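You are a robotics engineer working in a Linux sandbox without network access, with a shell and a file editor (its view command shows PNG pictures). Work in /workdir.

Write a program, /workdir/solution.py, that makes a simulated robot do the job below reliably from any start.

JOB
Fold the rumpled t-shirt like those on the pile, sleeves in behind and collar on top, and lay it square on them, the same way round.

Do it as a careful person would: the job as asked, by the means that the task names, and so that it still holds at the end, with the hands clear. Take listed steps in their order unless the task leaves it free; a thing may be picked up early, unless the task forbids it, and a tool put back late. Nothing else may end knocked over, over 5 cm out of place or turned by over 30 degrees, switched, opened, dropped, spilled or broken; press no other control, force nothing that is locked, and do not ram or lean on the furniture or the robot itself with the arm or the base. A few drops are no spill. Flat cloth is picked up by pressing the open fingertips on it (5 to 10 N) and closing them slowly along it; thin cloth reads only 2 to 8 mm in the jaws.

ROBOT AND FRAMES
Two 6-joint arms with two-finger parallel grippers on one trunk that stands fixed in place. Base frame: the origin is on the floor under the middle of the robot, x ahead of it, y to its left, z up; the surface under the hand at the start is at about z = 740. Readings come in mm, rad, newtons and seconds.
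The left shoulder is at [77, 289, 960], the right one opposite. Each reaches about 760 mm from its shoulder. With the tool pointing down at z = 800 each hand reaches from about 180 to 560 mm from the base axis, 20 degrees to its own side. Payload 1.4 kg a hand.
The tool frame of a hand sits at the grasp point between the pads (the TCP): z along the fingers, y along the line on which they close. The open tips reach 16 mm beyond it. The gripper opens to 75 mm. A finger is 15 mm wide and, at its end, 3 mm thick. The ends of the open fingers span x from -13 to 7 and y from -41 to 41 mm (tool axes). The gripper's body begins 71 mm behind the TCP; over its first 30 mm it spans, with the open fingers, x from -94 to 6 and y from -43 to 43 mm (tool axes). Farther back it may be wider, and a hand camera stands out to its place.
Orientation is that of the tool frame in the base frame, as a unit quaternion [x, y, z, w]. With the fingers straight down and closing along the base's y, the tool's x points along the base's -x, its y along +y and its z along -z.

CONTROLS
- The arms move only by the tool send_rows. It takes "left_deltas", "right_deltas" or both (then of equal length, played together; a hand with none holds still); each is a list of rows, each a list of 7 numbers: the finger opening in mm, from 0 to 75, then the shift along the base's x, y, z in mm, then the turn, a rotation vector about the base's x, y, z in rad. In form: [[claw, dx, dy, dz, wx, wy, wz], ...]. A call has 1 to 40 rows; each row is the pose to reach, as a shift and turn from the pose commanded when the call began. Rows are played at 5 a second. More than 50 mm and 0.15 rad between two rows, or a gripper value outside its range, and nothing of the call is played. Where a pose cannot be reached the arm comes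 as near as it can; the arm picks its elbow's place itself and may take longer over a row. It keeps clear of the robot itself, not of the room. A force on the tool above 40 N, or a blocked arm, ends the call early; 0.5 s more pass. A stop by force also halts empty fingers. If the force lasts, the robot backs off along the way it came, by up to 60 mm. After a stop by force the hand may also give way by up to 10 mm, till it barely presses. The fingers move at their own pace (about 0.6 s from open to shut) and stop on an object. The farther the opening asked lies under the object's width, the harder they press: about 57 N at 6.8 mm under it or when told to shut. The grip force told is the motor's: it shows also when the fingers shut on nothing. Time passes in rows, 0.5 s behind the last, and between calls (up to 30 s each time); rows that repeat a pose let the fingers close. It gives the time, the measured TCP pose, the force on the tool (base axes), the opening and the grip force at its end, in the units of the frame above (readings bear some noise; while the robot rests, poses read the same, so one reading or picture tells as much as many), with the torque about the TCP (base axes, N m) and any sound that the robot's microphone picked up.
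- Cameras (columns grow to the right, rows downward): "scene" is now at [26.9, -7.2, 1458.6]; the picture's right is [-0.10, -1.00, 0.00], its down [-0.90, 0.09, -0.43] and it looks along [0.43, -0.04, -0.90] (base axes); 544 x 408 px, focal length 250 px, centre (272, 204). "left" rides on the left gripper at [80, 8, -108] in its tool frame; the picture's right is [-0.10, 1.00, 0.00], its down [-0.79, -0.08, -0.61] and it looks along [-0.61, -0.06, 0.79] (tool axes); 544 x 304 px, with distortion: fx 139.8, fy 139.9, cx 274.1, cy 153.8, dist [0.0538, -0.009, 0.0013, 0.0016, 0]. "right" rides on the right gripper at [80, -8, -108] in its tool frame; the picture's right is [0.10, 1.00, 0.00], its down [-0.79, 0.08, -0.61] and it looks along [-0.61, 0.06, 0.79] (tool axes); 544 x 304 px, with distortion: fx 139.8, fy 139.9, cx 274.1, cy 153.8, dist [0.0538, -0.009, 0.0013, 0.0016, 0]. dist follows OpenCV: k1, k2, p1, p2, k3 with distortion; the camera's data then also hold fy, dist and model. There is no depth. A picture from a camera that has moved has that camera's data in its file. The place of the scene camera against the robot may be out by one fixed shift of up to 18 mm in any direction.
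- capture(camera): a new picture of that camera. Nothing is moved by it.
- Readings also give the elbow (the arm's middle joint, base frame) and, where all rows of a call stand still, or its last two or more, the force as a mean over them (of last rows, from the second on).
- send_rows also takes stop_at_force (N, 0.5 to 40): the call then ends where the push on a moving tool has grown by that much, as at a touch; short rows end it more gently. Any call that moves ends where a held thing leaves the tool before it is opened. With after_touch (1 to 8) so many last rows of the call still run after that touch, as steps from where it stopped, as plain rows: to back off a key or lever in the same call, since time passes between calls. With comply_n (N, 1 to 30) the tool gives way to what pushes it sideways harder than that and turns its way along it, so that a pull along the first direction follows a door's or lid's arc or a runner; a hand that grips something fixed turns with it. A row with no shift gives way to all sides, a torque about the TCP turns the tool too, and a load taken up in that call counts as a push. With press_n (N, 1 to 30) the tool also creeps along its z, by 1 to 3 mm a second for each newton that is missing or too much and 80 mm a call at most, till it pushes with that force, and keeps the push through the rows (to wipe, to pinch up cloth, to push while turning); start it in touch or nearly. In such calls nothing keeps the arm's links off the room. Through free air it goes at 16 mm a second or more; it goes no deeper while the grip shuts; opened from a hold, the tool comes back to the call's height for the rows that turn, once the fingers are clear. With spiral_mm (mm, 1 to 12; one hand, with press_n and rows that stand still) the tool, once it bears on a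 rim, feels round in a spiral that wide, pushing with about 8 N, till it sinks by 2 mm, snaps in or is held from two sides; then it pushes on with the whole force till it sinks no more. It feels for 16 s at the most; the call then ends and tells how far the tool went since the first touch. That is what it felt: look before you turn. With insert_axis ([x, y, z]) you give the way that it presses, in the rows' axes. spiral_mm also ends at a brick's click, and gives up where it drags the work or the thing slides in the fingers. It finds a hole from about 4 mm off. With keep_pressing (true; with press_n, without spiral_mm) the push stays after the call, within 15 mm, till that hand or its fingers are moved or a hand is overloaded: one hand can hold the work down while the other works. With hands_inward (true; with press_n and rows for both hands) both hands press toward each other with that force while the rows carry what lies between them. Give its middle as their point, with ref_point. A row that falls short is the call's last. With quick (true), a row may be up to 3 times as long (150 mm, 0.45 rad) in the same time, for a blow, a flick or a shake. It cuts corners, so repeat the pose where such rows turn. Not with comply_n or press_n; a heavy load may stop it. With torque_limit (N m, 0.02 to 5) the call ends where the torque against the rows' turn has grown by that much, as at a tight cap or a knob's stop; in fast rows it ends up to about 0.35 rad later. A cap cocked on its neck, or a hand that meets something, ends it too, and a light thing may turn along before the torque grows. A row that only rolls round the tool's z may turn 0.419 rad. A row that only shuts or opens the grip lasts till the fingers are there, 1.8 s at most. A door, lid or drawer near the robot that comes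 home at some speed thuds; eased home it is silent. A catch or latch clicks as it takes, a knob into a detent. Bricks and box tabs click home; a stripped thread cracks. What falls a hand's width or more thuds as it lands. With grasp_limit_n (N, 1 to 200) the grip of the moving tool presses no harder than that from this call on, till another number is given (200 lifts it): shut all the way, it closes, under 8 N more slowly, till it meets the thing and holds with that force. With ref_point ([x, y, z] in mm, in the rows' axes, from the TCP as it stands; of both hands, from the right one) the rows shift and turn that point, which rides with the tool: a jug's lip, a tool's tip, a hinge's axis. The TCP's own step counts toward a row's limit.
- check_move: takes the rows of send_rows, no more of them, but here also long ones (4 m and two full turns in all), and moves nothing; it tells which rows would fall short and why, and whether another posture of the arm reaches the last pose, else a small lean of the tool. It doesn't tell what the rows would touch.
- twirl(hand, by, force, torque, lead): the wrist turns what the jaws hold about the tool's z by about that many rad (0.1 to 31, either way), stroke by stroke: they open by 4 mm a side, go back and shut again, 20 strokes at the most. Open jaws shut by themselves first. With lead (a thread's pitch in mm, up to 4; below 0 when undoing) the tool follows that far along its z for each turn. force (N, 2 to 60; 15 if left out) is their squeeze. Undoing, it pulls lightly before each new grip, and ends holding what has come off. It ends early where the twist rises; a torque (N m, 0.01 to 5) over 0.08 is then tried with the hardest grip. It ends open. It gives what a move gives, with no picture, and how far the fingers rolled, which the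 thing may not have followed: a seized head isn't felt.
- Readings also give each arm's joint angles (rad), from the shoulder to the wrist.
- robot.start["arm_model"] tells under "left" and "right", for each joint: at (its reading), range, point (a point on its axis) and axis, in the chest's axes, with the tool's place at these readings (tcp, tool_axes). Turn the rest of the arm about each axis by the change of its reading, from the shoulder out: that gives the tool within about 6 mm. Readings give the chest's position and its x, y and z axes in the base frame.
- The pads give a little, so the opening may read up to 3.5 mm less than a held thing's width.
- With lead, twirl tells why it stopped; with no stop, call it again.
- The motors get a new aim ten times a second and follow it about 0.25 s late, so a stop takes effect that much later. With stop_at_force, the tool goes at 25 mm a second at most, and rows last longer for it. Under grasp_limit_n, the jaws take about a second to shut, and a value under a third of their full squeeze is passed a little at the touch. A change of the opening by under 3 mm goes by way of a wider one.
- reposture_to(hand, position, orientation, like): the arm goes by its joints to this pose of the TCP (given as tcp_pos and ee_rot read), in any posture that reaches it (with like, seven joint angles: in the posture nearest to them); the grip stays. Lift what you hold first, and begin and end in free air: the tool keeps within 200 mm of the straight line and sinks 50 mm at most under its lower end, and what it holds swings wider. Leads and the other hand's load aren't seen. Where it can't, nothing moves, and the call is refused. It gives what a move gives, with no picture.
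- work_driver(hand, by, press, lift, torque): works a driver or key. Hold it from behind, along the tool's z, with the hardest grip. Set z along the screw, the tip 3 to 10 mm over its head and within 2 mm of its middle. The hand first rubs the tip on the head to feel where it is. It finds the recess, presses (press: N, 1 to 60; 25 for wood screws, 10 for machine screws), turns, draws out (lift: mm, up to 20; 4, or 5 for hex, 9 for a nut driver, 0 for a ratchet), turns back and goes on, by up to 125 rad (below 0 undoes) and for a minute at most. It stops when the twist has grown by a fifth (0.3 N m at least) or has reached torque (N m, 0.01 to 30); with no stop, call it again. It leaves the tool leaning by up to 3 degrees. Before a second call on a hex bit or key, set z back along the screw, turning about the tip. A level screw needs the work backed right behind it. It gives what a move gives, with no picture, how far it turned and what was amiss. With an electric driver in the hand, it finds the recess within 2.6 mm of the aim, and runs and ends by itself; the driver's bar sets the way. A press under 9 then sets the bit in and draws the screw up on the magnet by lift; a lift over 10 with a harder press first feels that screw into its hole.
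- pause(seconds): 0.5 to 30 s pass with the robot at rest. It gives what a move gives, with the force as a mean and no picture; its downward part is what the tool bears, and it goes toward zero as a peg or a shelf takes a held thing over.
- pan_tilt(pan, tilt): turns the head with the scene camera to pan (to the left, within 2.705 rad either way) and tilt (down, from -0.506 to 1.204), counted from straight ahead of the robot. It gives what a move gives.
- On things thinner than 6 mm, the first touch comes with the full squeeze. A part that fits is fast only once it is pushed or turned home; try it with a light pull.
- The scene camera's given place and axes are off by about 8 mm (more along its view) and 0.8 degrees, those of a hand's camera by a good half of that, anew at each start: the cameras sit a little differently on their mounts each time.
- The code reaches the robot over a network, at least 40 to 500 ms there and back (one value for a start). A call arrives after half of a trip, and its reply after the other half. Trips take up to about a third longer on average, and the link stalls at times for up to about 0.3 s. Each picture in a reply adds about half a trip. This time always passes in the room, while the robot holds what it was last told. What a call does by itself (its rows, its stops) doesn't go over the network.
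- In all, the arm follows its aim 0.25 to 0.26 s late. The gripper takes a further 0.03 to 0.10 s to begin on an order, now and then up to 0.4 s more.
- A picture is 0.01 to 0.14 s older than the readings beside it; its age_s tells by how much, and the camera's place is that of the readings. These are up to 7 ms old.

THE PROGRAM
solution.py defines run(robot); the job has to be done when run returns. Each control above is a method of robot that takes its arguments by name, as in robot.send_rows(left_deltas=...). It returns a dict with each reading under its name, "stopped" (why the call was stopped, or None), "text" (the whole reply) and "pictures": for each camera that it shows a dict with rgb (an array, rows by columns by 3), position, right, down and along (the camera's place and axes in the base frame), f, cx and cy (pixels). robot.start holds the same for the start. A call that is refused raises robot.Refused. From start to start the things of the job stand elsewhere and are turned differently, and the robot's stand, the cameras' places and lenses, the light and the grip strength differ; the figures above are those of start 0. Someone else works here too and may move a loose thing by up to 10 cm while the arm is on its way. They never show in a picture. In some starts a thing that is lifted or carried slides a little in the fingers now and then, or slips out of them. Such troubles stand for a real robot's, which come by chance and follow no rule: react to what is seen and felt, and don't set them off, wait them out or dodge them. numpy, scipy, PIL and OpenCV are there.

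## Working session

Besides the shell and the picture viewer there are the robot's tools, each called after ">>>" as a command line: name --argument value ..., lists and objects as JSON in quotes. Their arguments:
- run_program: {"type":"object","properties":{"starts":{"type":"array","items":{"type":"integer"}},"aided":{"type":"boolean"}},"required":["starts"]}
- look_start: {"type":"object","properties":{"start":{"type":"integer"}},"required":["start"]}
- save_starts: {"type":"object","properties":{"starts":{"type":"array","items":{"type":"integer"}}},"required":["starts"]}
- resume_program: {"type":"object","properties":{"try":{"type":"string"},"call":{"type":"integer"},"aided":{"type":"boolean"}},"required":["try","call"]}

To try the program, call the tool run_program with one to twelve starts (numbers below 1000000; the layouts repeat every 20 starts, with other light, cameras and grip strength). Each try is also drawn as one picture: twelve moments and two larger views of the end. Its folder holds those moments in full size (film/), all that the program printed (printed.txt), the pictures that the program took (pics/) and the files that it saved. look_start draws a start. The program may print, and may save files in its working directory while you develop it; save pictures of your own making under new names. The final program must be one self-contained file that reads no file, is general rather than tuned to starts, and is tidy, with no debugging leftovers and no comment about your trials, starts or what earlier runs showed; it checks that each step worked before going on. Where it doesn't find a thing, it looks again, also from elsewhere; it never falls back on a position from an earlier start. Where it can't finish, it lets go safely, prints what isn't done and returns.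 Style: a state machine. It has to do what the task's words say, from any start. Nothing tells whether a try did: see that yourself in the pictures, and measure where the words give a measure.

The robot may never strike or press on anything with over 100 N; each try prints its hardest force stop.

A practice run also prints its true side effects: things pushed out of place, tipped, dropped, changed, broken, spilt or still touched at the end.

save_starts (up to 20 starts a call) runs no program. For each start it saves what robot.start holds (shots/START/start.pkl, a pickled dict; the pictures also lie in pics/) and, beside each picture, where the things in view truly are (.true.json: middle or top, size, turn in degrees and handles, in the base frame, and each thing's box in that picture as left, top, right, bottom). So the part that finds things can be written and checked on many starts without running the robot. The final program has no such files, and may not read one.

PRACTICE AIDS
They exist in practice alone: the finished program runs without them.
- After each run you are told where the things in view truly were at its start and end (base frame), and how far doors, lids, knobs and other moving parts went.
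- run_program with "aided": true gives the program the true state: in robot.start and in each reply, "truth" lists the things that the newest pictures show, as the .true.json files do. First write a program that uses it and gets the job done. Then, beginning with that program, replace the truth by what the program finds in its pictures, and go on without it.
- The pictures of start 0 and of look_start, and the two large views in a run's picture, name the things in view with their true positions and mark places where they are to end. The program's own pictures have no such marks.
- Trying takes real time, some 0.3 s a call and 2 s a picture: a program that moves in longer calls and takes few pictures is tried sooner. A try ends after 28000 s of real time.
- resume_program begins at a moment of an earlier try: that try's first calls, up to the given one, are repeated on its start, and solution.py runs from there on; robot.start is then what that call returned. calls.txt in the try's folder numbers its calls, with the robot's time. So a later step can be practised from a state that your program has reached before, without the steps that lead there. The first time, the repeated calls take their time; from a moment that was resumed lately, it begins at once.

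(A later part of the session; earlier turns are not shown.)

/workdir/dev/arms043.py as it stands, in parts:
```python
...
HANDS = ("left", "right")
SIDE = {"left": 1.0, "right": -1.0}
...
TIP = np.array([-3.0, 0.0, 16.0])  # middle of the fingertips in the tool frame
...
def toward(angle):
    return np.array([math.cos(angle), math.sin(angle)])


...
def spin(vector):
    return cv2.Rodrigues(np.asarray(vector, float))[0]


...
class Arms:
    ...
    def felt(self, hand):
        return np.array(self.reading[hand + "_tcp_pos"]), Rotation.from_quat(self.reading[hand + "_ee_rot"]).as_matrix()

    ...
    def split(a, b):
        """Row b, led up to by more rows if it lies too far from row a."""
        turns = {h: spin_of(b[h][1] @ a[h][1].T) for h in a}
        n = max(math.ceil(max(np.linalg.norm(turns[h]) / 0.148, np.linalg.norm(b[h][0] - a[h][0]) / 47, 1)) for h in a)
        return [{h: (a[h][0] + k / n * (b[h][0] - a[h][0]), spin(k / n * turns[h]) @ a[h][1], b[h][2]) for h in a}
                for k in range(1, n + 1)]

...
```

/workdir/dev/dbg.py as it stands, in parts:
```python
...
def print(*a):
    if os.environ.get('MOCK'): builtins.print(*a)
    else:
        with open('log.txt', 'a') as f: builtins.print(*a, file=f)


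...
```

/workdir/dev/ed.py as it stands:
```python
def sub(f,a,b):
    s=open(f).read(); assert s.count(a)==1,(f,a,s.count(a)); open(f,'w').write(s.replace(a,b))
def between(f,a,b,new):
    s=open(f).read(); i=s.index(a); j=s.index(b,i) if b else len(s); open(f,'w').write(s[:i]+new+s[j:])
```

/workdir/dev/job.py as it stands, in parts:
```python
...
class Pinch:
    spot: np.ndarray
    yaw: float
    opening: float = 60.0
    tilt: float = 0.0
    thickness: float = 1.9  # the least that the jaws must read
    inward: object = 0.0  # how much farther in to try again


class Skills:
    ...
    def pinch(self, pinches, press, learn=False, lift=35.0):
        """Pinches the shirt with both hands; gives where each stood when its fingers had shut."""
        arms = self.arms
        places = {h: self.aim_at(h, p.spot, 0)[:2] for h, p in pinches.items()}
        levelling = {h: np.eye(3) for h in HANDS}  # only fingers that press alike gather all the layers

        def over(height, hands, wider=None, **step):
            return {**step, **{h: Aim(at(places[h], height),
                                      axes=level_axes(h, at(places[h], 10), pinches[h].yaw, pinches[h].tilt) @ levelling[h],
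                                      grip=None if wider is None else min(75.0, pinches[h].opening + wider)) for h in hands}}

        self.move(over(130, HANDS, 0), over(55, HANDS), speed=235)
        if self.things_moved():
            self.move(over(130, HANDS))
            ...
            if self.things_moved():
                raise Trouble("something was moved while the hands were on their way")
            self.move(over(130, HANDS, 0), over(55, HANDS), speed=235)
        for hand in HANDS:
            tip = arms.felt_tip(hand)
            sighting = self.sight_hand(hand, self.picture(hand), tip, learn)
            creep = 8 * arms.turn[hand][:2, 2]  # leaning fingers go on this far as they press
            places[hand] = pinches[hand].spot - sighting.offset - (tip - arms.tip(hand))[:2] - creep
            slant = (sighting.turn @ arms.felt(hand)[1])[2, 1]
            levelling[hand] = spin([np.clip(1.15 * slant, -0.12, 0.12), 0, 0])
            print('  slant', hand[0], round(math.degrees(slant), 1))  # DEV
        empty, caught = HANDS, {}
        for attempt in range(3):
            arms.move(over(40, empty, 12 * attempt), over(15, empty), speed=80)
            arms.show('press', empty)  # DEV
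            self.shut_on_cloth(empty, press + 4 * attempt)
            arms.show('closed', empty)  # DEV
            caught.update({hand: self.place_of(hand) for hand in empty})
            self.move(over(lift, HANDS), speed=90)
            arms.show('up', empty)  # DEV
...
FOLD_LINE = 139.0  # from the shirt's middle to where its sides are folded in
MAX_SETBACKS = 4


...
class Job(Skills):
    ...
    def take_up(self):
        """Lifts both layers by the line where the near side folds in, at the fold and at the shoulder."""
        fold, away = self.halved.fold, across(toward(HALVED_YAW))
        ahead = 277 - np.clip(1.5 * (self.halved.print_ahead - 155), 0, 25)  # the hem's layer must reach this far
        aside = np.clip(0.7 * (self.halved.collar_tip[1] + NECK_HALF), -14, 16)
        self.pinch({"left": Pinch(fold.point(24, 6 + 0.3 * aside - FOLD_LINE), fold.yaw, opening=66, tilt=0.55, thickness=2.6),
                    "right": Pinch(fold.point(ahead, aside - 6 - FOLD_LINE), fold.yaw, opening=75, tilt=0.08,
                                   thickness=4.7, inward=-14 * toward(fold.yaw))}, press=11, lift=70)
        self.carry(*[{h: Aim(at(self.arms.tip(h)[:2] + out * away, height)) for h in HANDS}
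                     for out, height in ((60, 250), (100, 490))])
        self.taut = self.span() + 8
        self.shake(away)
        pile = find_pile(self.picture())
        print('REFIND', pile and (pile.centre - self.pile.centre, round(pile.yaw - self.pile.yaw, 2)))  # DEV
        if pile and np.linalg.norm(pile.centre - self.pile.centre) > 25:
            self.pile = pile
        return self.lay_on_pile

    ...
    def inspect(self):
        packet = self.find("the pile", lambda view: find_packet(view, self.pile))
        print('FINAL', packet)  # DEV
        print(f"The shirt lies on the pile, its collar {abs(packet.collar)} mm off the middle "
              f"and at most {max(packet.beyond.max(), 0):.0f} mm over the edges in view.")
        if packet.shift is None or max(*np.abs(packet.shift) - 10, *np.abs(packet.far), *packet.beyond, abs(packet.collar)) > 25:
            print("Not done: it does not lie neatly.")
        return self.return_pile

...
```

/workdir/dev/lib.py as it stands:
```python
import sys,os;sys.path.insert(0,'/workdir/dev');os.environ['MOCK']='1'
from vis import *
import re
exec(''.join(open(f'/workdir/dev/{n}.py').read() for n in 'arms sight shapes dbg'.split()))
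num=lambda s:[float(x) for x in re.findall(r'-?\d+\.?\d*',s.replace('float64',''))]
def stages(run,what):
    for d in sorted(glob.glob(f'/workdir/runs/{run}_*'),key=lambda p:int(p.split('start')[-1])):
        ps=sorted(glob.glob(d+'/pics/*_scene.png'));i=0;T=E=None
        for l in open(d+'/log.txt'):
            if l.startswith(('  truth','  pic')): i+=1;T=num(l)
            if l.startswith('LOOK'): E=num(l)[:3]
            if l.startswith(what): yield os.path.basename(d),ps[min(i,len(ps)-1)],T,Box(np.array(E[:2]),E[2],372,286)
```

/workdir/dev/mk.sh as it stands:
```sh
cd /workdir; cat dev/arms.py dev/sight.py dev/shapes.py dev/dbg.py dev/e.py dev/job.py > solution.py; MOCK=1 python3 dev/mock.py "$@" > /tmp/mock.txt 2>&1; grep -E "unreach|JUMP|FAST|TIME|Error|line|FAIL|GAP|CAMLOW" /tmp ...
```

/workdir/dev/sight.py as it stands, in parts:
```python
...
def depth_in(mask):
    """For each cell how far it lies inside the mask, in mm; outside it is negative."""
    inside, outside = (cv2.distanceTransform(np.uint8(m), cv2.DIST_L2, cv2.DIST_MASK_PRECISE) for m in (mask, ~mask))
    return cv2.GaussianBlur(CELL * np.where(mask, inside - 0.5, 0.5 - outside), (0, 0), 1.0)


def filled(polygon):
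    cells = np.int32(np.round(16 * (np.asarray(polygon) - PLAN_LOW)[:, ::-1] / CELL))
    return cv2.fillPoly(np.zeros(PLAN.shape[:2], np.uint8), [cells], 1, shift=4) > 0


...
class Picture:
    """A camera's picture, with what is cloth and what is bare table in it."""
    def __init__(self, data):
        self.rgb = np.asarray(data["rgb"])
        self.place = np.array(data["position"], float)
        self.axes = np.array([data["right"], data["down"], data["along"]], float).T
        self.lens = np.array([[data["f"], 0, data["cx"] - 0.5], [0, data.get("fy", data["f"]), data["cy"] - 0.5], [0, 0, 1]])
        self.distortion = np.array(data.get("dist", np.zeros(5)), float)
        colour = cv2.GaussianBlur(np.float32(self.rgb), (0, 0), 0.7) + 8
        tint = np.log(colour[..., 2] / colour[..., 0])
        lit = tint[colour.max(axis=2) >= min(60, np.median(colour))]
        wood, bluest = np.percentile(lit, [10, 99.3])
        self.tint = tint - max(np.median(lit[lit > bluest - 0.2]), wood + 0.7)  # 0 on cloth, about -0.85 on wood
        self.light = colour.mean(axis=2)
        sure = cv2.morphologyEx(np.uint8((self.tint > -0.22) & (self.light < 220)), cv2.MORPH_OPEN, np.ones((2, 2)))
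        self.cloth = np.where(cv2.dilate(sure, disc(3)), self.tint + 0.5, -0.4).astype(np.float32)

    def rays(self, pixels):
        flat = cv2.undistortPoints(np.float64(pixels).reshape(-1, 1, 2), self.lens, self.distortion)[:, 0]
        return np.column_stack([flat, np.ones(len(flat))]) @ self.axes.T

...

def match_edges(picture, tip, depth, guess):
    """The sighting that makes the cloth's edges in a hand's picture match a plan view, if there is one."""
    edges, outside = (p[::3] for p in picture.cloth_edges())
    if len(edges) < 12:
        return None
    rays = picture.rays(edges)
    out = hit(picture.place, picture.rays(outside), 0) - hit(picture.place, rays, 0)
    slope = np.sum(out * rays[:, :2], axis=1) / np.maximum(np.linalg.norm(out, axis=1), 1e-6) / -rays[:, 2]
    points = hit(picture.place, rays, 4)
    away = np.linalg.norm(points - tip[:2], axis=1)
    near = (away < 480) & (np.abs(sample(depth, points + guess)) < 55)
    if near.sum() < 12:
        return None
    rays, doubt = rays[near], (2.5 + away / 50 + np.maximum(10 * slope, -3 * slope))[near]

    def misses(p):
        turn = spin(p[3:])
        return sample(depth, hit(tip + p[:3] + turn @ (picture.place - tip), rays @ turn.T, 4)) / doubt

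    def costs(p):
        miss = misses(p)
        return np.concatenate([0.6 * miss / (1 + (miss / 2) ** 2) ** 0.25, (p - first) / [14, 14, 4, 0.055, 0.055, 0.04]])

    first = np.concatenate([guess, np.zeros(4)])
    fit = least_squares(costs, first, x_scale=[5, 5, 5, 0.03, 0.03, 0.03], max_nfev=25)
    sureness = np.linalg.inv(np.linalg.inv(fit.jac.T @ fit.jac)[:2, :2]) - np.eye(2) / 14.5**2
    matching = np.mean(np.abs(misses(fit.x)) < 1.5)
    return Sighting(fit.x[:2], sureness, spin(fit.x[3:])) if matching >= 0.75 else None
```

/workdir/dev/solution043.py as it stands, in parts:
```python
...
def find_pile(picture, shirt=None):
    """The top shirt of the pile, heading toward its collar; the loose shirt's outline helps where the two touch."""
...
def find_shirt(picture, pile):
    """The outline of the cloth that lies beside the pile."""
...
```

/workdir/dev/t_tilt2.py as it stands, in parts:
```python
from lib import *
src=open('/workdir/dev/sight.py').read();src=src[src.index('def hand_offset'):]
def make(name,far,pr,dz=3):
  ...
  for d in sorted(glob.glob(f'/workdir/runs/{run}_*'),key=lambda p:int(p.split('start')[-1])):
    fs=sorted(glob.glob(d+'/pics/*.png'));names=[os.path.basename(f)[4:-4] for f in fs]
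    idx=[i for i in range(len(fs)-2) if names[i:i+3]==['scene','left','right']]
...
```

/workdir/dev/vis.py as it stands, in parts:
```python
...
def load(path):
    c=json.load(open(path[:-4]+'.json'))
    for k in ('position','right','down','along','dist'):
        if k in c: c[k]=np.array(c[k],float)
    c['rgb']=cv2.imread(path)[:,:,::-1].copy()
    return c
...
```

```bash
cd /workdir; cut -c1-260 runs/046_start150/log.txt | grep -v "PILE\|JUMP"; python3 - <<'EOF'
import cv2,glob
f=sorted(glob.glob('/workdir/runs/046_start150/pics/*_scene.png'))
cv2.imwrite('/workdir/view/rp.png',cv2.resize(cv2.imread(f[-1])[120:290,270:490],None,fx=4,fy=4,interpolation=cv2.INTER_CUBIC))
EOF
```

```text
halved [465.9 347.5] -1.22 stray 0.6 print 154 collar [372.8  -5.2] 0 0
  truth [[727, 118, 742], [287, -17, 744], [316, 35, 748], [670, 190, 745]] neck [562, 4, 746] top 791.0 corners [[741, 120, 742], [622, 394, 760], [229, 236, 756], [287, -17, 744]] centre [489.0, 178.0, 749.0]
  moved 0.0
  reg l [15.7 11.5] [21.  11.3] 1.0
  slant l -2.2
  reg r [7.6 3.9] [17.1  2.1] 1.0
  slant r -4.8
press l [329 271 755] err [ 0  0 -1] F [0 0 1] open 66.6 0.0
press r [408  40 755] err [ 0 -2  2] F [0 0 0] open 75.0 0.1
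closed l [341 267 742] err [0 0 0] F [ 0 -1  0] open 3.0 58.2
closed r [410  46 748] err [0 0 0] F [-2 -3 14] open 8.8 7.4
  CAMLOW left 783 [329.6 271.6 810. ]
up l [329 271 810] err [ 0  1 -2] F [ 0  0 -2] open 3.0 57.9
up r [408  40 810] err [  0  -2 -13] F [ 0  0 -3] open 5.3 49.9
  truth [[497, 59, 876], [500, 61, 1084], [474, 96, 1013], [551, 181, 755]] neck [528, -8, 1083] top 1244.0 corners [[544, -36, 1157], [491, 342, 921], [365, 277, 1151], [544, -36, 1157]] centre [478.0, 175.0, 1056.0]
REFIND (array([0.2, 0. ]), np.float64(0.0))
hang l [ 302 -241 1289] err [-3 11 -9] F [ 0 -4  2] open 2.9 58.0
hang r [ 435 -458 1286] err [ -1  -3 -11] F [-1  5 -4] open 5.1 48.6
laid l [ 300 -258  805] err [-6 10 -1] F [0 0 2] open 2.7 57.6
laid r [ 434 -475  802] err [ -3  -3 -10] F [0 2 3] open 4.9 47.7
  truth [[599, -408, 784], [522, -416, 793], [562, -347, 792], [455, -392, 780]] neck [553, -490, 781] top 828.0 corners [[680, -411, 791], [509, -134, 801], [282, -242, 806], [427, -534, 799]] centre [475.0, -321.0, 792.0]
PACKET Packet(far=array([-11.,  -5.]), beyond=array([-27.3,  -4.4,  -8.5,  -4.5]), collar=-14, shift=array([ 9.9, -8.3]), shoulder=np.float64(139.22148767660178), shear=np.float64(-3.6681159087023616)) with -162 16 [12. 11.] 0.0 15
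hang l [ 304 -252 1289] err [ -6   3 -12] F [ 5 -7  4] open 2.7 57.8
hang r [ 447 -463 1286] err [ -1  -5 -15] F [-1  1 -2] open 4.9 47.9
laid l [ 301 -265  805] err [-6  7 -1] F [1 0 2] open 2.7 58.2
laid r [ 444 -477  802] err [  0  -2 -11] F [0 1 3] open 4.9 48.4
  truth [[596, -399, 783], [536, -406, 790], [573, -336, 792], [457, -373, 780]] neck [568, -483, 781] top 824.0 corners [[690, -397, 778], [515, -122, 806], [284, -252, 805], [442, -534, 794]] centre [481.0, -318.0, 792.0]
PACKET Packet(far=array([-5.3,  3.3]), beyond=array([-22.1,   4.6,  -9.1,  -4. ]), collar=2, shift=array([12.3, -2.2]), shoulder=np.float64(135.67803069384888), shear=np.float64(-11.739959134234283)) with -158 16 [20.4 10.1] 0.041 10
park l [ 230  560 1009] err [-6  1 -5] F [-1 -2 -2] open 73.1 0.0
park r [ 230 -560 1009] err [  6  -5 -13] F [ 0  0 -2] open 73.6 0.1
  truth [[596, -399, 783], [538, -403, 787], [573, -336, 792], [456, -373, 780]] neck [570, -484, 782] top 823.0 corners [[690, -396, 778], [515, -122, 805], [280, -261, 801], [447, -538, 790]] centre [482.0, -317.0, 791.0]
FINAL Packet(far=array([-4.8,  3.5]), beyond=array([-25.7,   4.6,  -8.6,   3.6]), collar=4, shift=array([11.3,  0.5]), shoulder=np.float64(133.8779979126616), shear=np.float64(-8.139893571859716))
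The shirt lies on the pile, its collar 4 mm off the middle and at most 5 mm over the edges in view.
```

View /workdir/view/rp.png

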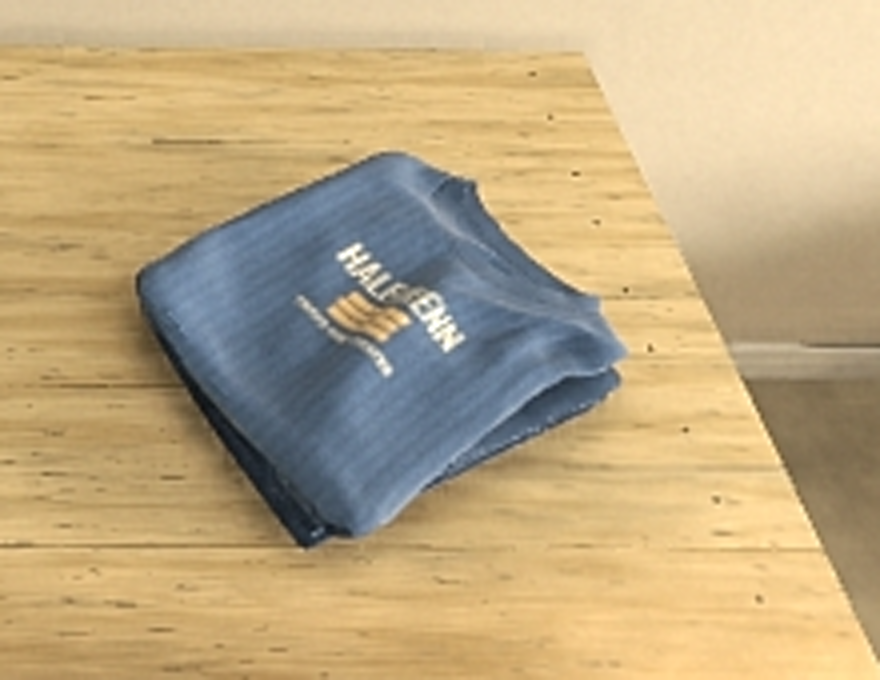

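```bash
cd /workdir/dev; cat > t_tilt3.py <<'EOF'
from lib import *
import pickle
if not os.path.exists('/tmp/cases.pkl'):
  C=[]
  for run in '036 037 041 042'.split():
   for d in sorted(glob.glob(f'/workdir/runs/{run}_*'),key=lambda p:int(p.split('start')[-1])):
    fs=sorted(glob.glob(d+'/pics/*.png'));names=[os.path.basename(f)[4:-4] for f in fs]
    idx=[i for i in range(len(fs)-2) if names[i:i+3]==['scene','left','right']]
    L=open(d+'/log.txt').readlines();M=num([l for l in L if l.startswith('mounts')][0]);M={'left':M[:3],'right':M[3:]}
    mv=[j for j,l in enumerate(L) if l.startswith('  moved')]
    def hp(f,h):
        s=SIDE[h];CAM=np.array([[-0.10*s,1.0,0.0],[-0.79,-0.08*s,-0.61],[-0.61,-0.06*s,0.79]]).T;u,_,v=np.linalg.svd(CAM);CAM=u@v
        p=load(f);axes=np.array([p['right'],p['down'],p['along']]).T@CAM.T;tip=p['position']-axes@[80,8*s,-108]+axes@TIP;p['position']=p['position']+axes@M[h];return p,axes,tip
    good=[i for i in idx if hp(fs[i+2],'right')[2][2]<800]
    if len(good)!=3 or len(mv)!=3: continue
    for n,(i,j) in enumerate(list(zip(good,mv))+[(good[0]+2,mv[0])]):
        sc=[f for f in fs[:i] if 'scene' in f][-1] if n<3 else fs[i+3];view=Picture(load(sc));shirt=find_shirt(view,find_pile(view))
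        for a,h in enumerate(HANDS):
            g=lambda w,k=0:num([l for l in L[j:] if l.startswith(w+h[0])][k])
            r=g('  reg ',n//3);up=g('up ')[9];sl=np.array(g('closed ')[:2])-g('press ')[:2]-g('press ')[3:5]
            C.append((n,h,int(d[-3:]),*hp(fs[i+1+a],h),shirt,r,up,sl))
  pickle.dump(C,open('/tmp/cases.pkl','wb'))
C=pickle.load(open('/tmp/cases.pkl','rb'))
src=open('/workdir/dev/sight.py').read();src=src[src.index('def match_edges'):]
V={'480':src,'steep3':src.replace('(away < 480)','(np.linalg.norm(rays[:, :2], axis=1) < -3 * rays[:, 2])'),'steep2.5':src.replace('(away < 480)','(np.linalg.norm(rays[:, :2], axis=1) < -2.5 * rays[:, 2])')}
F={}
for k,s in V.items(): exec(s);F[k]=match_edges
R={}
for n,h,k,p,axes,tip,shirt,r,up,sl in C:
    pic=Picture(p);D=depth_in(filled(shirt))
    for name,f in F.items():
        s=f(pic,tip,D,np.array(r[:2]))
        if s: R.setdefault((n,h,name),[]).append([k,up,sl@axes[:2,1],*(s.offset-r[:2]),*(s.offset-r[2:4]),np.degrees((s.turn@axes)[2,1])])
for k in sorted(R):
    A=np.array(R[k]);print(k,len(A),'mean',A[:,3:].mean(0),'sd',A[:,3:].std(0),'max',np.abs(A[:,3:]).max(0),'corr up %.2f slide %.2f'%(np.corrcoef(A[:,1],A[:,-1])[0,1],np.corrcoef(A[:,2],A[:,-1])[0,1]),'slide',A[:,2].mean().round(1))
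EOF
python3 t_tilt3.py
```

```text
(0, 'left', '480') 41 mean [-1.9 -1.3  0.6 -0.5  0.7] sd [ 9.2 13.8  1.4  0.6  0.9] max [24.2 31.9  4.3  2.3  3.1] corr up -0.32 slide 0.16 slide -4.3
(0, 'left', 'steep2.5') 41 mean [-2.  -0.7  0.5  0.1 -0.1] sd [ 9.2 13.4  0.9  0.6  0.9] max [24.7 30.2  2.4  1.4  2.1] corr up -0.16 slide -0.11 slide -4.3
(0, 'left', 'steep3') 41 mean [-2.  -0.8  0.4  0.  -0.1] sd [ 9.2 13.4  0.9  0.5  1. ] max [24.2 29.8  2.3  1.3  2.6] corr up -0.14 slide -0.02 slide -4.3
(0, 'right', '480') 41 mean [ 4.  -2.7  0.2  0.3 -0.3] sd [10.1  6.1  1.   0.6  0.9] max [26.5 18.   2.3  1.4  3. ] corr up -0.08 slide -0.13 slide 3.7
(0, 'right', 'steep2.5') 41 mean [ 3.9 -2.9  0.1  0.1 -0.1] sd [10.2  6.   0.8  0.6  0.9] max [26.6 17.6  1.7  1.4  1.9] corr up 0.01 slide -0.17 slide 3.7
(0, 'right', 'steep3') 41 mean [ 4.  -2.7  0.2  0.3 -0.4] sd [10.1  6.1  1.   0.6  0.9] max [26.5 17.8  2.2  1.4  3. ] corr up -0.07 slide -0.17 slide 3.7
(1, 'left', '480') 41 mean [ 0.3  2.4  1.  -0.5  1.5] sd [3.8 3.2 3.1 1.7 1.4] max [ 7.8  8.  10.2  6.7  3.9] corr up -0.26 slide 0.39 slide -6.7
(1, 'left', 'steep2.5') 40 mean [-0.1  2.7  0.7 -0.3  1.3] sd [3.7 3.  2.8 1.7 1.3] max [9.3 8.3 8.4 8.3 3.2] corr up -0.29 slide 0.46 slide -6.7
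(1, 'left', 'steep3') 41 mean [ 0.3  2.4  1.  -0.5  1.5] sd [3.8 3.2 3.1 1.7 1.4] max [ 8.4  8.  10.2  6.8  3.9] corr up -0.27 slide 0.37 slide -6.7
(1, 'right', '480') 41 mean [-0.  -2.4 -0.1  0.6 -1.8] sd [5.5 3.6 1.9 0.6 0.9] max [16.1 11.5  6.6  1.7  3.3] corr up 0.05 slide 0.25 slide 5.7
(1, 'right', 'steep2.5') 41 mean [-0.1 -2.8 -0.2  0.2 -1.4] sd [5.  3.4 1.2 0.3 0.6] max [16.9 10.4  4.9  1.5  3.2] corr up 0.06 slide 0.24 slide 5.7
(1, 'right', 'steep3') 41 mean [-0.  -2.5 -0.1  0.5 -1.6] sd [5.5 3.6 1.6 0.6 0.9] max [16.9 11.5  6.3  1.7  3.3] corr up 0.06 slide 0.34 slide 5.7
(2, 'left', '480') 40 mean [ 6.  -0.1  0.5 -3.2  1.2] sd [4.  3.8 2.3 7.7 1.4] max [13.1 10.4  8.4 34.   3.8] corr up -0.48 slide -0.00 slide 3.6
(2, 'left', 'steep2.5') 32 mean [ 5.5  0.9 -0.6 -1.6  1.8] sd [3.4 3.6 1.5 5.7 1.6] max [12.2  7.9  3.9 25.6  4.5] corr up -0.40 slide -0.15 slide 3.8
(2, 'left', 'steep3') 34 mean [ 5.7  1.2 -0.7 -2.4  1.9] sd [3.4 3.7 1.7 7.1 1.7] max [12.   8.7  5.2 27.   4.7] corr up -0.34 slide -0.16 slide 3.8
(2, 'right', '480') 41 mean [ 5.5  1.4  6.3  2.  -2.7] sd [5.5 4.2 7.8 4.1 1.5] max [17.9 10.5 32.5 11.4  5.7] corr up 0.41 slide -0.75 slide 9.0
(2, 'right', 'steep2.5') 41 mean [ 5.4  1.2  6.1  1.8 -2.5] sd [5.5 4.2 7.8 4.1 1.5] max [18.4 10.6 31.7 11.4  5.7] corr up 0.47 slide -0.74 slide 9.0
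(2, 'right', 'steep3') 41 mean [ 5.5  1.4  6.3  2.  -2.7] sd [5.5 4.2 7.8 4.1 1.5] max [17.9 10.5 32.5 11.4  5.7] corr up 0.41 slide -0.75 slide 9.0
(3, 'left', '480') 41 mean [ 4.1  3.9 -0.3  0.2  0.4] sd [4.8 3.8 0.7 0.8 1. ] max [14.7 11.7  3.   2.6  2.5] corr up -0.28 slide 0.12 slide -9.4
(3, 'left', 'steep2.5') 41 mean [ 4.2  3.9 -0.3  0.1  0.5] sd [4.8 3.8 0.5 0.8 1. ] max [14.7 11.7  2.4  2.6  2.5] corr up -0.27 slide 0.09 slide -9.4
(3, 'left', 'steep3') 41 mean [ 4.3  3.3 -0.2 -0.4  0.9] sd [4.9 4.  0.9 1.1 1.2] max [14.7 11.7  3.1  2.6  3.1] corr up -0.16 slide 0.10 slide -9.4
(3, 'right', '480') 41 mean [ 1.1 -5.5 -0.4 -0.2 -0.3] sd [3.3 3.4 0.6 0.9 0.8] max [11.8 13.3  2.2  2.4  2.2] corr up 0.18 slide -0.47 slide 3.9
(3, 'right', 'steep2.5') 41 mean [ 1.1 -5.5 -0.4 -0.1 -0.4] sd [3.3 3.4 0.5 0.9 0.9] max [11.6 13.3  2.2  2.4  2.2] corr up 0.19 slide -0.47 slide 3.9
(3, 'right', 'steep3') 41 mean [ 1.7 -5.1  0.2  0.3 -0.6] sd [3.3 3.3 0.9 1.2 1. ] max [12.9 11.9  2.   2.4  2.6] corr up 0.34 slide -0.46 slide 3.9
```

```bash
cd /workdir/dev; python3 - <<'EOF'
from ed import *
sub('job.py','''    inward: object = 0.0  # how much farther in to try again
''','''    inward: object = 0.0  # how much farther in to try again
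    levelled: bool = False  # by the hand's picture: only fingertips that press alike gather all layers
''')
sub('job.py','''        levelling = {h: np.eye(3) for h in HANDS}  # only fingers that press alike gather all the layers
''','''        levelling = {h: np.eye(3) for h in HANDS}
''')
sub('job.py','''            slant = (sighting.turn @ arms.felt(hand)[1])[2, 1]
            levelling[hand] = spin([np.clip(1.15 * slant, -0.12, 0.12), 0, 0])
            print('  slant', hand[0], round(math.degrees(slant), 1))  # DEV
''','''            if pinches[hand].levelled:
                slant = (sighting.turn @ arms.felt(hand)[1])[2, 1]
                levelling[hand] = spin([np.clip(1.15 * slant, -0.13, 0.13), 0, 0])
                print('  slant', hand[0], round(math.degrees(slant), 1))  # DEV
''')
sub('job.py','''thickness=4.7, inward=-14 * toward(fold.yaw))}''','''thickness=4.7, inward=-14 * toward(fold.yaw), levelled=True)}''')
EOF
grep -v "PILE\|park\|JUMP\|GAP\|CAMLOW" ../runs/042_start156/log.txt | sed -n '1,/halved/p' | cut -c1-170; python3 - <<'EOF'
import glob,re,numpy as np
num=lambda s:[float(x) for x in re.findall(r'-?\d+\.?\d*',s.replace('float64',''))]
R=[]
for d in sorted(glob.glob('/workdir/runs/04[12]_*')+glob.glob('/workdir/runs/037_*')):
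    L=open(d+'/log.txt').readlines();j=[i for i,l in enumerate(L) if l.startswith('waist')][0]
    T=num([l for l in L[:j] if l.startswith('  truth')][-1]) if any(l.startswith('  truth') for l in L[:j]) else [0]*15
    w=num(L[j]);g=lambda s:num([l for l in L[j:] if l.startswith(s)][0])
    R.append([int(d[-3:]),g('halved')[4],g('halved')[5],w[6],w[7] if len(w)>7 else 0,w[3],T[12]-(T[0]+T[3])/2,T[12]-(g('closed l')[0]+g('closed r')[0])/2,g('up l')[9],g('up r')[9],g('  reg l')[2]-g('  reg l')[0],g('  reg r')[2]-g('  reg r')[0]])
np.set_printoptions(suppress=True,precision=1,linewidth=160);R=np.array(R);print(R[np.argsort(R[:,1])])
EOF
```

```text
VAR 19 {}
  truth [[671, 158, 742], [631, -278, 742], [286, -59, 741], [339, -54, 751]] neck [329, 192, 747] top 791.0 corners [[756, -45, 745], [356, 267, 758], [275, -58, 751], [
LOOK [ 455.7 -527.4] -0.09 t 4.6
mounts {'left': array([ 0.5, -5. ,  0. ]), 'right': array([ 7. , -1. , -4.5])}
  truth [[671, 158, 742], [631, -278, 742], [286, -59, 741], [339, -54, 751]] neck [329, 192, 747] top 791.0 corners [[756, -45, 745], [356, 267, 758], [275, -58, 751], [
  moved 0.0
  reg l [0. 0.] [-12.4 -12.2] 1.0
  reg r [-9.6 -9.9] [-10.9  -6.4] 1.0
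press l [660 113 755] err [-2  1  2] F [-1  0  2] open 59.7 0.0
press r [ 635 -238  755] err [-2  0  2] F [0 0 1] open 60.1 0.1
closed l [676 107 754] err [0 0 0] F [-7  3  9] open 2.0 59.7
closed r [ 646 -234  748] err [0 0 0] F [ 4  0 10] open 3.3 60.3
up l [660 113 775] err [ -8   1 -17] F [ 5 -1 -2] open 2.0 60.5
up r [ 635 -238  775] err [ -7   0 -15] F [ 0  0 -2] open 3.3 60.0
top l [ 630  223 1460] err [-11  -3 -26] F [ 0 -1  0] open 2.0 60.4
top r [ 630 -223 1460] err [ -3   2 -22] F [-2  1 -2] open 3.3 60.0
  truth [[279, 222, 747], [277, -234, 747], [743, -219, 747], [708, 267, 742]] neck [625, -30, 742] top 785.0 corners [[719, -252, 749], [726, 250, 751], [257, 226, 753],
LOOK [ 455.7 -527.3] -0.09 t 57.5
  reg l [-10.6 -10.5] [ 4.7 -5.9] 1.0
  reg r [-4.9 -6.2] [ 6.5 -7.5] 1.0
waist [255.8 -20. ] 0.04 0.9 {'left': 206.0, 'right': 222.0} 271 [410.5 -23.1]
  truth [[279, 222, 747], [277, -234, 747], [743, -219, 747], [708, 267, 742]] neck [625, -30, 742] top 785.0 corners [[719, -252, 749], [726, 250, 751], [257, 226, 753],
  moved 0.0
  reg l [-2.3 -8.2] [ -5.  -13.4] 1.0
  reg r [-1.4 -8.3] [ -9.6 -12.4] 1.0
press l [543 185 755] err [-5  0  3] F [ 1 -1  1] open 59.7 0.1
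press r [ 552 -189  755] err [-11  -6  -7] F [0 0 1] open 59.7 0.0
closed l [540 178 741] err [0 0 0] F [ 3 -2  9] open 6.6 9.4
closed r [ 538 -191  742] err [0 0 0] F [-5  0  9] open 6.3 7.4
up l [543 185 775] err [ 1  0 -8] F [-1 -2 -2] open 3.3 59.8
up r [ 552 -189  775] err [  0   1 -10] F [ 7  3 -1] open 3.3 60.1
hang l [ 648  -61 1140] err [ -4   3 -11] F [-1  0  2] open 3.3 60.1
hang r [ 283 -190 1140] err [10  0  0] F [3 2 0] open 3.3 59.7
hang span 388.0554882891461
  truth [[706, 106, 742], [305, -24, 742], [309, 54, 755], [673, 244, 741]] neck [514, 40, 752] top 783.0 corners [[718, 106, 742], [610, 389, 761], [246, 256, 750], [307
LAY a [629 362 757] [261 262 758] 388
hang l [ 648  -61 1140] err [ -4   3 -15] F [-7  3 -2] open 3.3 60.0
hang r [ 283 -190 1140] err [ 7 -1 -1] F [2 1 0] open 3.3 60.1
hang span 388.0554882891461
  truth [[708, 112, 742], [287, -32, 742], [300, 53, 754], [664, 220, 741]] neck [519, 32, 747] top 781.0 corners [[719, 114, 742], [620, 382, 751], [244, 256, 751], [287
LAY b [629 361 756] [261 262 758] 388
  truth [[708, 112, 742], [288, -32, 742], [300, 53, 754], [665, 221, 741]] neck [518, 31, 746] top 782.0 corners [[719, 114, 742], [615, 383, 752], [236, 242, 768], [288
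LOOK [ 455.7 -527.3] -0.09 t 114.8
halved [440.5 305.2] -1.28 stray 0.7 print 126 collar [321.1  -1.6] 0 0
[[156.  126.  321.1 271.  410.5   0.9 347.   86.    3.3   3.3  -2.7  -8.2]
 [127.  139.  350.9 277.  416.4   2.5 320.5  91.    5.8   3.2  -1.8  -1.4]
 [157.  140.  360.1 280.  423.3   1.7 343.  106.5   3.4   2.9   6.5   0.3]
 [158.  143.  355.5 282.  425.9   2.2 322.5  81.    3.7   2.2  -3.2   8.1]
 [142.  144.  371.4 295.  444.4   2.5 326.   65.5   3.2   3.8  -4.7   7.5]
 [146.  145.  363.7 270.  408.3   1.5 346.5 123.    4.1   3.1   1.1  -5.6]
 [128.  145.  369.6 287.  429.5   1.6 321.   72.5   3.5   3.2  -0.7  -0.6]
 [126.  145.  369.3 263.  396.3   1.  354.  131.    4.6   2.9   3.4  -4.6]
 [137.  146.  364.3 281.  424.6   1.4 303.   66.    2.9   3.6  -4.2   0.6]
 [138.  146.  362.7 267.  404.    0.9 297.5  67.5   3.6   3.   -7.3  -0.8]
 [151.  147.  367.  275.  415.9   1.2 298.   51.    3.5   3.2  -3.    1.1]
 [144.  147.  352.4 289.  436.2   2.3 342.5  91.    2.7   4.   -2.1   0.9]
 [131.  148.  375.7 283.  424.    2.4 287.   36.    3.7   3.1  -4.2  -2.1]
 [132.  148.  372.1 283.  424.1   1.3 356.5 118.5   3.1   2.9   1.1  -0.9]
 [139.  149.  365.  268.  405.5   3.3 357.5 117.5   3.7   3.1  -4.5  -3.9]
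 [130.  149.  364.9 272.  409.2   2.4 336.   94.5   3.    3.   -4.7 -10.4]
 [143.  150.  372.6 269.  407.7   2.8 379.  153.5   3.8   3.   -4.5  -5.1]
 [149.  150.  368.4 281.  423.7   1.8 380.  127.5   3.2   2.9 -10.9   3. ]
 [145.  150.  375.3 263.  398.    1.4 340.  109.    3.4   1.9   0.    0.6]
 [136.  151.  367.7 290.  437.1   2.8 308.5  41.5   3.3   3.   -6.3  -1.2]
 [134.  152.  362.9 277.  415.5   1.1 349.5 100.5   3.1   3.5   0.    0.3]
 [135.  152.  378.4 276.  414.9   0.9 367.  120.    3.3   3.3  -0.3  -6.8]
 [152.  153.  359.5 291.  438.1   2.7 311.   77.    3.6   3.2  -1.2   0.5]
 [150.  154.  371.5 274.  414.9   1.5 328.   90.5   4.9   3.    1.4   2.3]
 [159.  154.  380.3 280.  423.5   3.  345.   93.    3.7   3.3  -2.6   2.5]
 [129.  154.  354.5 282.  423.5   2.1 302.   57.5   3.6   3.1  -0.8   6.4]
 [141.  155.  373.8 281.  424.6   1.6 315.5  70.    4.1   2.9   1.4  -2.4]
 [148.  155.  364.3 283.  427.5   1.6 285.   31.    3.9   6.4 -10.9   7.9]
 [154.  156.  374.6 279.  421.6   1.9 316.5  77.5   4.2   3.2   0.   -1.7]
 [153.  159.  369.4 261.  396.1   1.8 381.  161.5   3.    3.    3.4   0.3]
 [125.  159.  373.5 280.  420.3   1.1 340.   96.    3.5   3.4   4.    1.6]
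 [133.  160.  388.4 280.  419.7   2.2 354.5 125.    4.2   3.1   3.1   2.2]
 [140.  161.  376.6 272.  411.    2.2 341.5 113.    3.4   3.1   5.1  -7.2]
 [155.  161.  386.7 285.  429.3   1.5 349.  105.    3.2   3.2   5.6  -3. ]
 [147.  163.  385.4 289.  436.    1.  310.   56.5   6.2   3.9   1.3  10.7]
 [124.  165.  389.5 286.  427.9   1.3 340.  105.5   3.1   4.2   4.5  16.8]]
```

```bash
cd /workdir/dev; python3 - <<'EOF'
from ed import *
sub('job.py','''        print(f"The shirt lies on the pile, its collar {abs(packet.collar)} mm off the middle "
              f"and at most {max(packet.beyond.max(), 0):.0f} mm over the edges in view.")
        if packet.shift is None or max(*np.abs(packet.shift) - 10, *np.abs(packet.far), *packet.beyond, abs(packet.collar)) > 25:
''','''        overhang = max(0, *packet.beyond + HIDDEN_OVERHANG)
        print(f"The shirt lies on the pile, its collar {abs(packet.collar)} mm off the middle "
              f"and at most {overhang:.0f} mm over the edges.")
        if packet.shift is None or max(*np.abs(packet.shift) - 10, *np.abs(packet.far), overhang, abs(packet.collar)) > 25:
''')
sub('job.py','''MAX_SETBACKS = 4
''','''HIDDEN_OVERHANG = np.array([0, 0, 17, 4])  # how much of it the slanting view hides at each of the pile's edges
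MAX_SETBACKS = 4
''')
EOF
cd ..; sh dev/mk.sh 16 | grep -v "JUMP\|CAMLOW"
```

```text
  GAP 17 [3 1 9] [663.4 366.3 827. ] [255. 266. 827.]
  GAP 24 [4 8 9] [398.  238.7 990. ] [468.1  20.9 990. ]
TIME 174.70000000000002
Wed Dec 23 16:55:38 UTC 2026
```

>>> run_program --starts '[170,161,130,141,156,119,139,159,110,106,169,133]' --aided true

```text
start 170: the program ran to its end; ended at 183 s after 81 calls; force stops 1, the hardest at 40 N; side effects: none; picture: runs/047_start170/film.png
truly, at the start (base frame, mm): blue t-shirt middle [377.0, 112.0, 753.0], its own corners (two of the hem, then the upper outer ends) [[596.0, 245.0, 742.0], [570.0, -192.0, 742.0], [218.0, 16.0, 741.0], [270.0, 23.0, 751.0]], the middle of its top edge [253.0, 269.0, 747.0], 45% lying open; folded blue t-shirt middle [419.0, -412.0, 769.0], turned -96.0 degrees; folded blue t-shirt middle [423.0, -425.0, 749.0], turned -99.0 degrees
truly, at the end (base frame, mm): blue t-shirt middle [402.0, -428.0, 792.0], its own corners (two of the hem, then the upper outer ends) [[522.0, -395.0, 781.0], [529.0, -456.0, 792.0], [504.0, -397.0, 786.0], [410.0, -468.0, 780.0]], the middle of its top edge [589.0, -437.0, 781.0], 29% lying open; folded blue t-shirt middle [426.0, -430.0, 769.0], turned -97.0 degrees; folded blue t-shirt middle [429.0, -437.0, 749.0], turned -100.0 degrees

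start 161: the program ran to its end; ended at 207 s after 72 calls; force stops 0; side effects: none; picture: runs/047_start161/film.png
truly, at the start (base frame, mm): blue t-shirt middle [454.0, 5.0, 753.0], its own corners (two of the hem, then the upper outer ends) [[681.0, 125.0, 742.0], [627.0, -310.0, 742.0], [290.0, -80.0, 741.0], [342.0, -77.0, 751.0]], the middle of its top edge [340.0, 170.0, 747.0], 46% lying open
truly, at the end (base frame, mm): blue t-shirt middle [428.0, -555.0, 791.0], its own corners (two of the hem, then the upper outer ends) [[553.0, -505.0, 781.0], [559.0, -573.0, 781.0], [502.0, -479.0, 793.0], [460.0, -598.0, 780.0]], the middle of its top edge [616.0, -540.0, 781.0], 28% lying open; folded blue t-shirt middle [453.0, -560.0, 769.0], turned -88.0 degrees; folded blue t-shirt middle [458.0, -561.0, 749.0], turned -92.0 degrees

start 130: the program ran to its end; ended at 205 s after 81 calls; force stops 0; side effects: none; picture: runs/047_start130/film.png
truly, at the start (base frame, mm): blue t-shirt middle [377.0, 112.0, 753.0], its own corners (two of the hem, then the upper outer ends) [[596.0, 245.0, 742.0], [569.0, -192.0, 742.0], [218.0, 16.0, 741.0], [270.0, 23.0, 751.0]], the middle of its top edge [253.0, 269.0, 747.0], 45% lying open; folded blue t-shirt middle [419.0, -412.0, 769.0], turned -96.0 degrees; folded blue t-shirt middle [423.0, -425.0, 749.0], turned -99.0 degrees
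truly, at the end (base frame, mm): blue t-shirt middle [422.0, -425.0, 791.0], its own corners (two of the hem, then the upper outer ends) [[555.0, -397.0, 781.0], [538.0, -494.0, 792.0], [495.0, -378.0, 794.0], [449.0, -481.0, 780.0]], the middle of its top edge [608.0, -447.0, 781.0], 29% lying open; folded blue t-shirt middle [443.0, -434.0, 769.0], turned -100.0 degrees; folded blue t-shirt middle [446.0, -435.0, 749.0], turned -102.0 degrees

start 141: the program ran to its end; ended at 179 s after 75 calls; force stops 0; side effects: none; picture: runs/047_start141/film.png
truly, at the start (base frame, mm): blue t-shirt middle [454.0, 5.0, 753.0], its own corners (two of the hem, then the upper outer ends) [[681.0, 125.0, 742.0], [627.0, -310.0, 742.0], [290.0, -80.0, 741.0], [342.0, -77.0, 751.0]], the middle of its top edge [340.0, 170.0, 747.0], 46% lying open
truly, at the end (base frame, mm): blue t-shirt middle [429.0, -539.0, 791.0], its own corners (two of the hem, then the upper outer ends) [[577.0, -486.0, 785.0], [527.0, -561.0, 780.0], [492.0, -487.0, 787.0], [487.0, -599.0, 781.0]], the middle of its top edge [608.0, -527.0, 781.0], 28% lying open; folded blue t-shirt middle [449.0, -545.0, 769.0], turned -86.0 degrees; folded blue t-shirt middle [452.0, -545.0, 749.0], turned -89.0 degrees

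start 156: the program ran to its end; ended at 210 s after 75 calls; force stops 0; side effects: none; picture: runs/047_start156/film.png
truly, at the start (base frame, mm): blue t-shirt middle [448.0, 31.0, 753.0], its own corners (two of the hem, then the upper outer ends) [[671.0, 158.0, 742.0], [631.0, -278.0, 742.0], [286.0, -59.0, 741.0], [339.0, -54.0, 751.0]], the middle of its top edge [329.0, 192.0, 747.0], 46% lying open
truly, at the end (base frame, mm): blue t-shirt middle [447.0, -513.0, 790.0], its own corners (two of the hem, then the upper outer ends) [[588.0, -475.0, 781.0], [563.0, -553.0, 781.0], [526.0, -468.0, 792.0], [496.0, -556.0, 781.0]], the middle of its top edge [632.0, -511.0, 781.0], 29% lying open; folded blue t-shirt middle [463.0, -520.0, 769.0], turned -89.0 degrees; folded blue t-shirt middle [468.0, -524.0, 749.0], turned -93.0 degrees

start 119: the program ran to its end; ended at 179 s after 75 calls; force stops 0; side effects: none; picture: runs/047_start119/film.png
truly, at the start (base frame, mm): blue t-shirt middle [400.0, 9.0, 753.0], its own corners (two of the hem, then the upper outer ends) [[633.0, 116.0, 742.0], [556.0, -315.0, 742.0], [231.0, -67.0, 741.0], [284.0, -66.0, 751.0]], the middle of its top edge [295.0, 180.0, 747.0], 46% lying open
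truly, at the end (base frame, mm): blue t-shirt middle [387.0, -544.0, 791.0], its own corners (two of the hem, then the upper outer ends) [[498.0, -527.0, 781.0], [520.0, -562.0, 781.0], [460.0, -492.0, 795.0], [400.0, -603.0, 780.0]], the middle of its top edge [573.0, -491.0, 781.0], 28% lying open; folded blue t-shirt middle [417.0, -548.0, 769.0], turned -82.0 degrees; folded blue t-shirt middle [420.0, -543.0, 749.0], turned -85.0 degrees

start 139: the program ran to its end; ended at 222 s after 81 calls; force stops 0; side effects: none; picture: runs/047_start139/film.png
truly, at the start (base frame, mm): blue t-shirt middle [400.0, 9.0, 753.0], its own corners (two of the hem, then the upper outer ends) [[633.0, 116.0, 742.0], [556.0, -315.0, 742.0], [231.0, -67.0, 741.0], [284.0, -66.0, 751.0]], the middle of its top edge [295.0, 180.0, 747.0], 46% lying open; folded blue t-shirt middle [409.0, -546.0, 769.0], turned -85.0 degrees; folded blue t-shirt middle [414.0, -549.0, 749.0], turned -88.0 degrees
truly, at the end (base frame, mm): blue t-shirt middle [393.0, -538.0, 791.0], its own corners (two of the hem, then the upper outer ends) [[522.0, -498.0, 781.0], [518.0, -569.0, 786.0], [452.0, -511.0, 797.0], [441.0, -599.0, 780.0]], the middle of its top edge [575.0, -513.0, 781.0], 28% lying open; folded blue t-shirt middle [420.0, -544.0, 769.0], turned -83.0 degrees; folded blue t-shirt middle [422.0, -541.0, 749.0], turned -88.0 degrees

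start 159: the program ran to its end; ended at 185 s after 75 calls; force stops 0; side effects: none; picture: runs/047_start159/film.png
truly, at the start (base frame, mm): blue t-shirt middle [400.0, 9.0, 753.0], its own corners (two of the hem, then the upper outer ends) [[633.0, 116.0, 742.0], [556.0, -315.0, 742.0], [231.0, -67.0, 741.0], [284.0, -66.0, 751.0]], the middle of its top edge [295.0, 180.0, 747.0], 46% lying open
truly, at the end (base frame, mm): blue t-shirt middle [388.0, -557.0, 791.0], its own corners (two of the hem, then the upper outer ends) [[513.0, -510.0, 781.0], [498.0, -547.0, 781.0], [464.0, -491.0, 788.0], [427.0, -619.0, 780.0]], the middle of its top edge [578.0, -530.0, 781.0], 28% lying open; folded blue t-shirt middle [412.0, -563.0, 769.0], turned -83.0 degrees; folded blue t-shirt middle [415.0, -557.0, 749.0], turned -87.0 degrees

start 110: the program ran to its end; ended at 201 s after 81 calls; force stops 0; side effects: none; picture: runs/047_start110/film.png
truly, at the start (base frame, mm): blue t-shirt middle [377.0, 112.0, 753.0], its own corners (two of the hem, then the upper outer ends) [[596.0, 245.0, 742.0], [570.0, -192.0, 742.0], [218.0, 16.0, 741.0], [270.0, 23.0, 751.0]], the middle of its top edge [253.0, 269.0, 747.0], 45% lying open; folded blue t-shirt middle [419.0, -412.0, 769.0], turned -96.0 degrees; folded blue t-shirt middle [423.0, -425.0, 749.0], turned -99.0 degrees
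truly, at the end (base frame, mm): blue t-shirt middle [403.0, -416.0, 790.0], its own corners (two of the hem, then the upper outer ends) [[525.0, -391.0, 781.0], [544.0, -461.0, 786.0], [471.0, -353.0, 789.0], [431.0, -472.0, 780.0]], the middle of its top edge [592.0, -444.0, 781.0], 28% lying open; folded blue t-shirt middle [424.0, -428.0, 769.0], turned -100.0 degrees; folded blue t-shirt middle [428.0, -430.0, 749.0], turned -102.0 degrees

start 106: the program ran to its end; ended at 206 s after 79 calls; force stops 0; side effects: none; picture: runs/047_start106/film.png
truly, at the start (base frame, mm): blue t-shirt middle [374.0, 7.0, 753.0], its own corners (two of the hem, then the upper outer ends) [[605.0, 119.0, 742.0], [537.0, -314.0, 742.0], [207.0, -73.0, 741.0], [260.0, -71.0, 751.0]], the middle of its top edge [266.0, 175.0, 747.0], 46% lying open
truly, at the end (base frame, mm): blue t-shirt middle [402.0, -527.0, 791.0], its own corners (two of the hem, then the upper outer ends) [[564.0, -467.0, 782.0], [504.0, -503.0, 781.0], [470.0, -471.0, 791.0], [434.0, -572.0, 782.0]], the middle of its top edge [579.0, -513.0, 784.0], 28% lying open; folded blue t-shirt middle [426.0, -532.0, 769.0], turned -86.0 degrees; folded blue t-shirt middle [430.0, -532.0, 749.0], turned -90.0 degrees

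start 169: the program ran to its end; ended at 188 s after 79 calls; force stops 0; side effects: none; picture: runs/047_start169/film.png
truly, at the start (base frame, mm): blue t-shirt middle [395.0, 51.0, 753.0], its own corners (two of the hem, then the upper outer ends) [[626.0, 163.0, 742.0], [557.0, -270.0, 742.0], [228.0, -28.0, 741.0], [281.0, -27.0, 751.0]], the middle of its top edge [287.0, 220.0, 747.0], 46% lying open; folded blue t-shirt middle [462.0, -475.0, 769.0], turned -96.0 degrees
truly, at the end (base frame, mm): blue t-shirt middle [445.0, -486.0, 791.0], its own corners (two of the hem, then the upper outer ends) [[575.0, -494.0, 790.0], [552.0, -562.0, 799.0], [496.0, -449.0, 789.0], [541.0, -555.0, 784.0]], the middle of its top edge [624.0, -503.0, 781.0], 28% lying open; folded blue t-shirt middle [467.0, -491.0, 769.0], turned -94.0 degrees; folded blue t-shirt middle [470.0, -499.0, 749.0], turned -98.0 degrees

start 133: the program ran to its end; ended at 188 s after 75 calls; force stops 0; side effects: none; picture: runs/047_start133/film.png
truly, at the start (base frame, mm): blue t-shirt middle [364.0, 24.0, 753.0], its own corners (two of the hem, then the upper outer ends) [[599.0, 127.0, 742.0], [514.0, -303.0, 742.0], [194.0, -49.0, 741.0], [246.0, -50.0, 751.0]], the middle of its top edge [262.0, 197.0, 747.0], 46% lying open
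truly, at the end (base frame, mm): blue t-shirt middle [414.0, -534.0, 791.0], its own corners (two of the hem, then the upper outer ends) [[519.0, -494.0, 782.0], [524.0, -555.0, 781.0], [496.0, -507.0, 786.0], [464.0, -568.0, 780.0]], the middle of its top edge [602.0, -488.0, 781.0], 30% lying open; folded blue t-shirt middle [446.0, -528.0, 769.0], turned -79.0 degrees; folded blue t-shirt middle [448.0, -522.0, 749.0], turned -83.0 degrees
```

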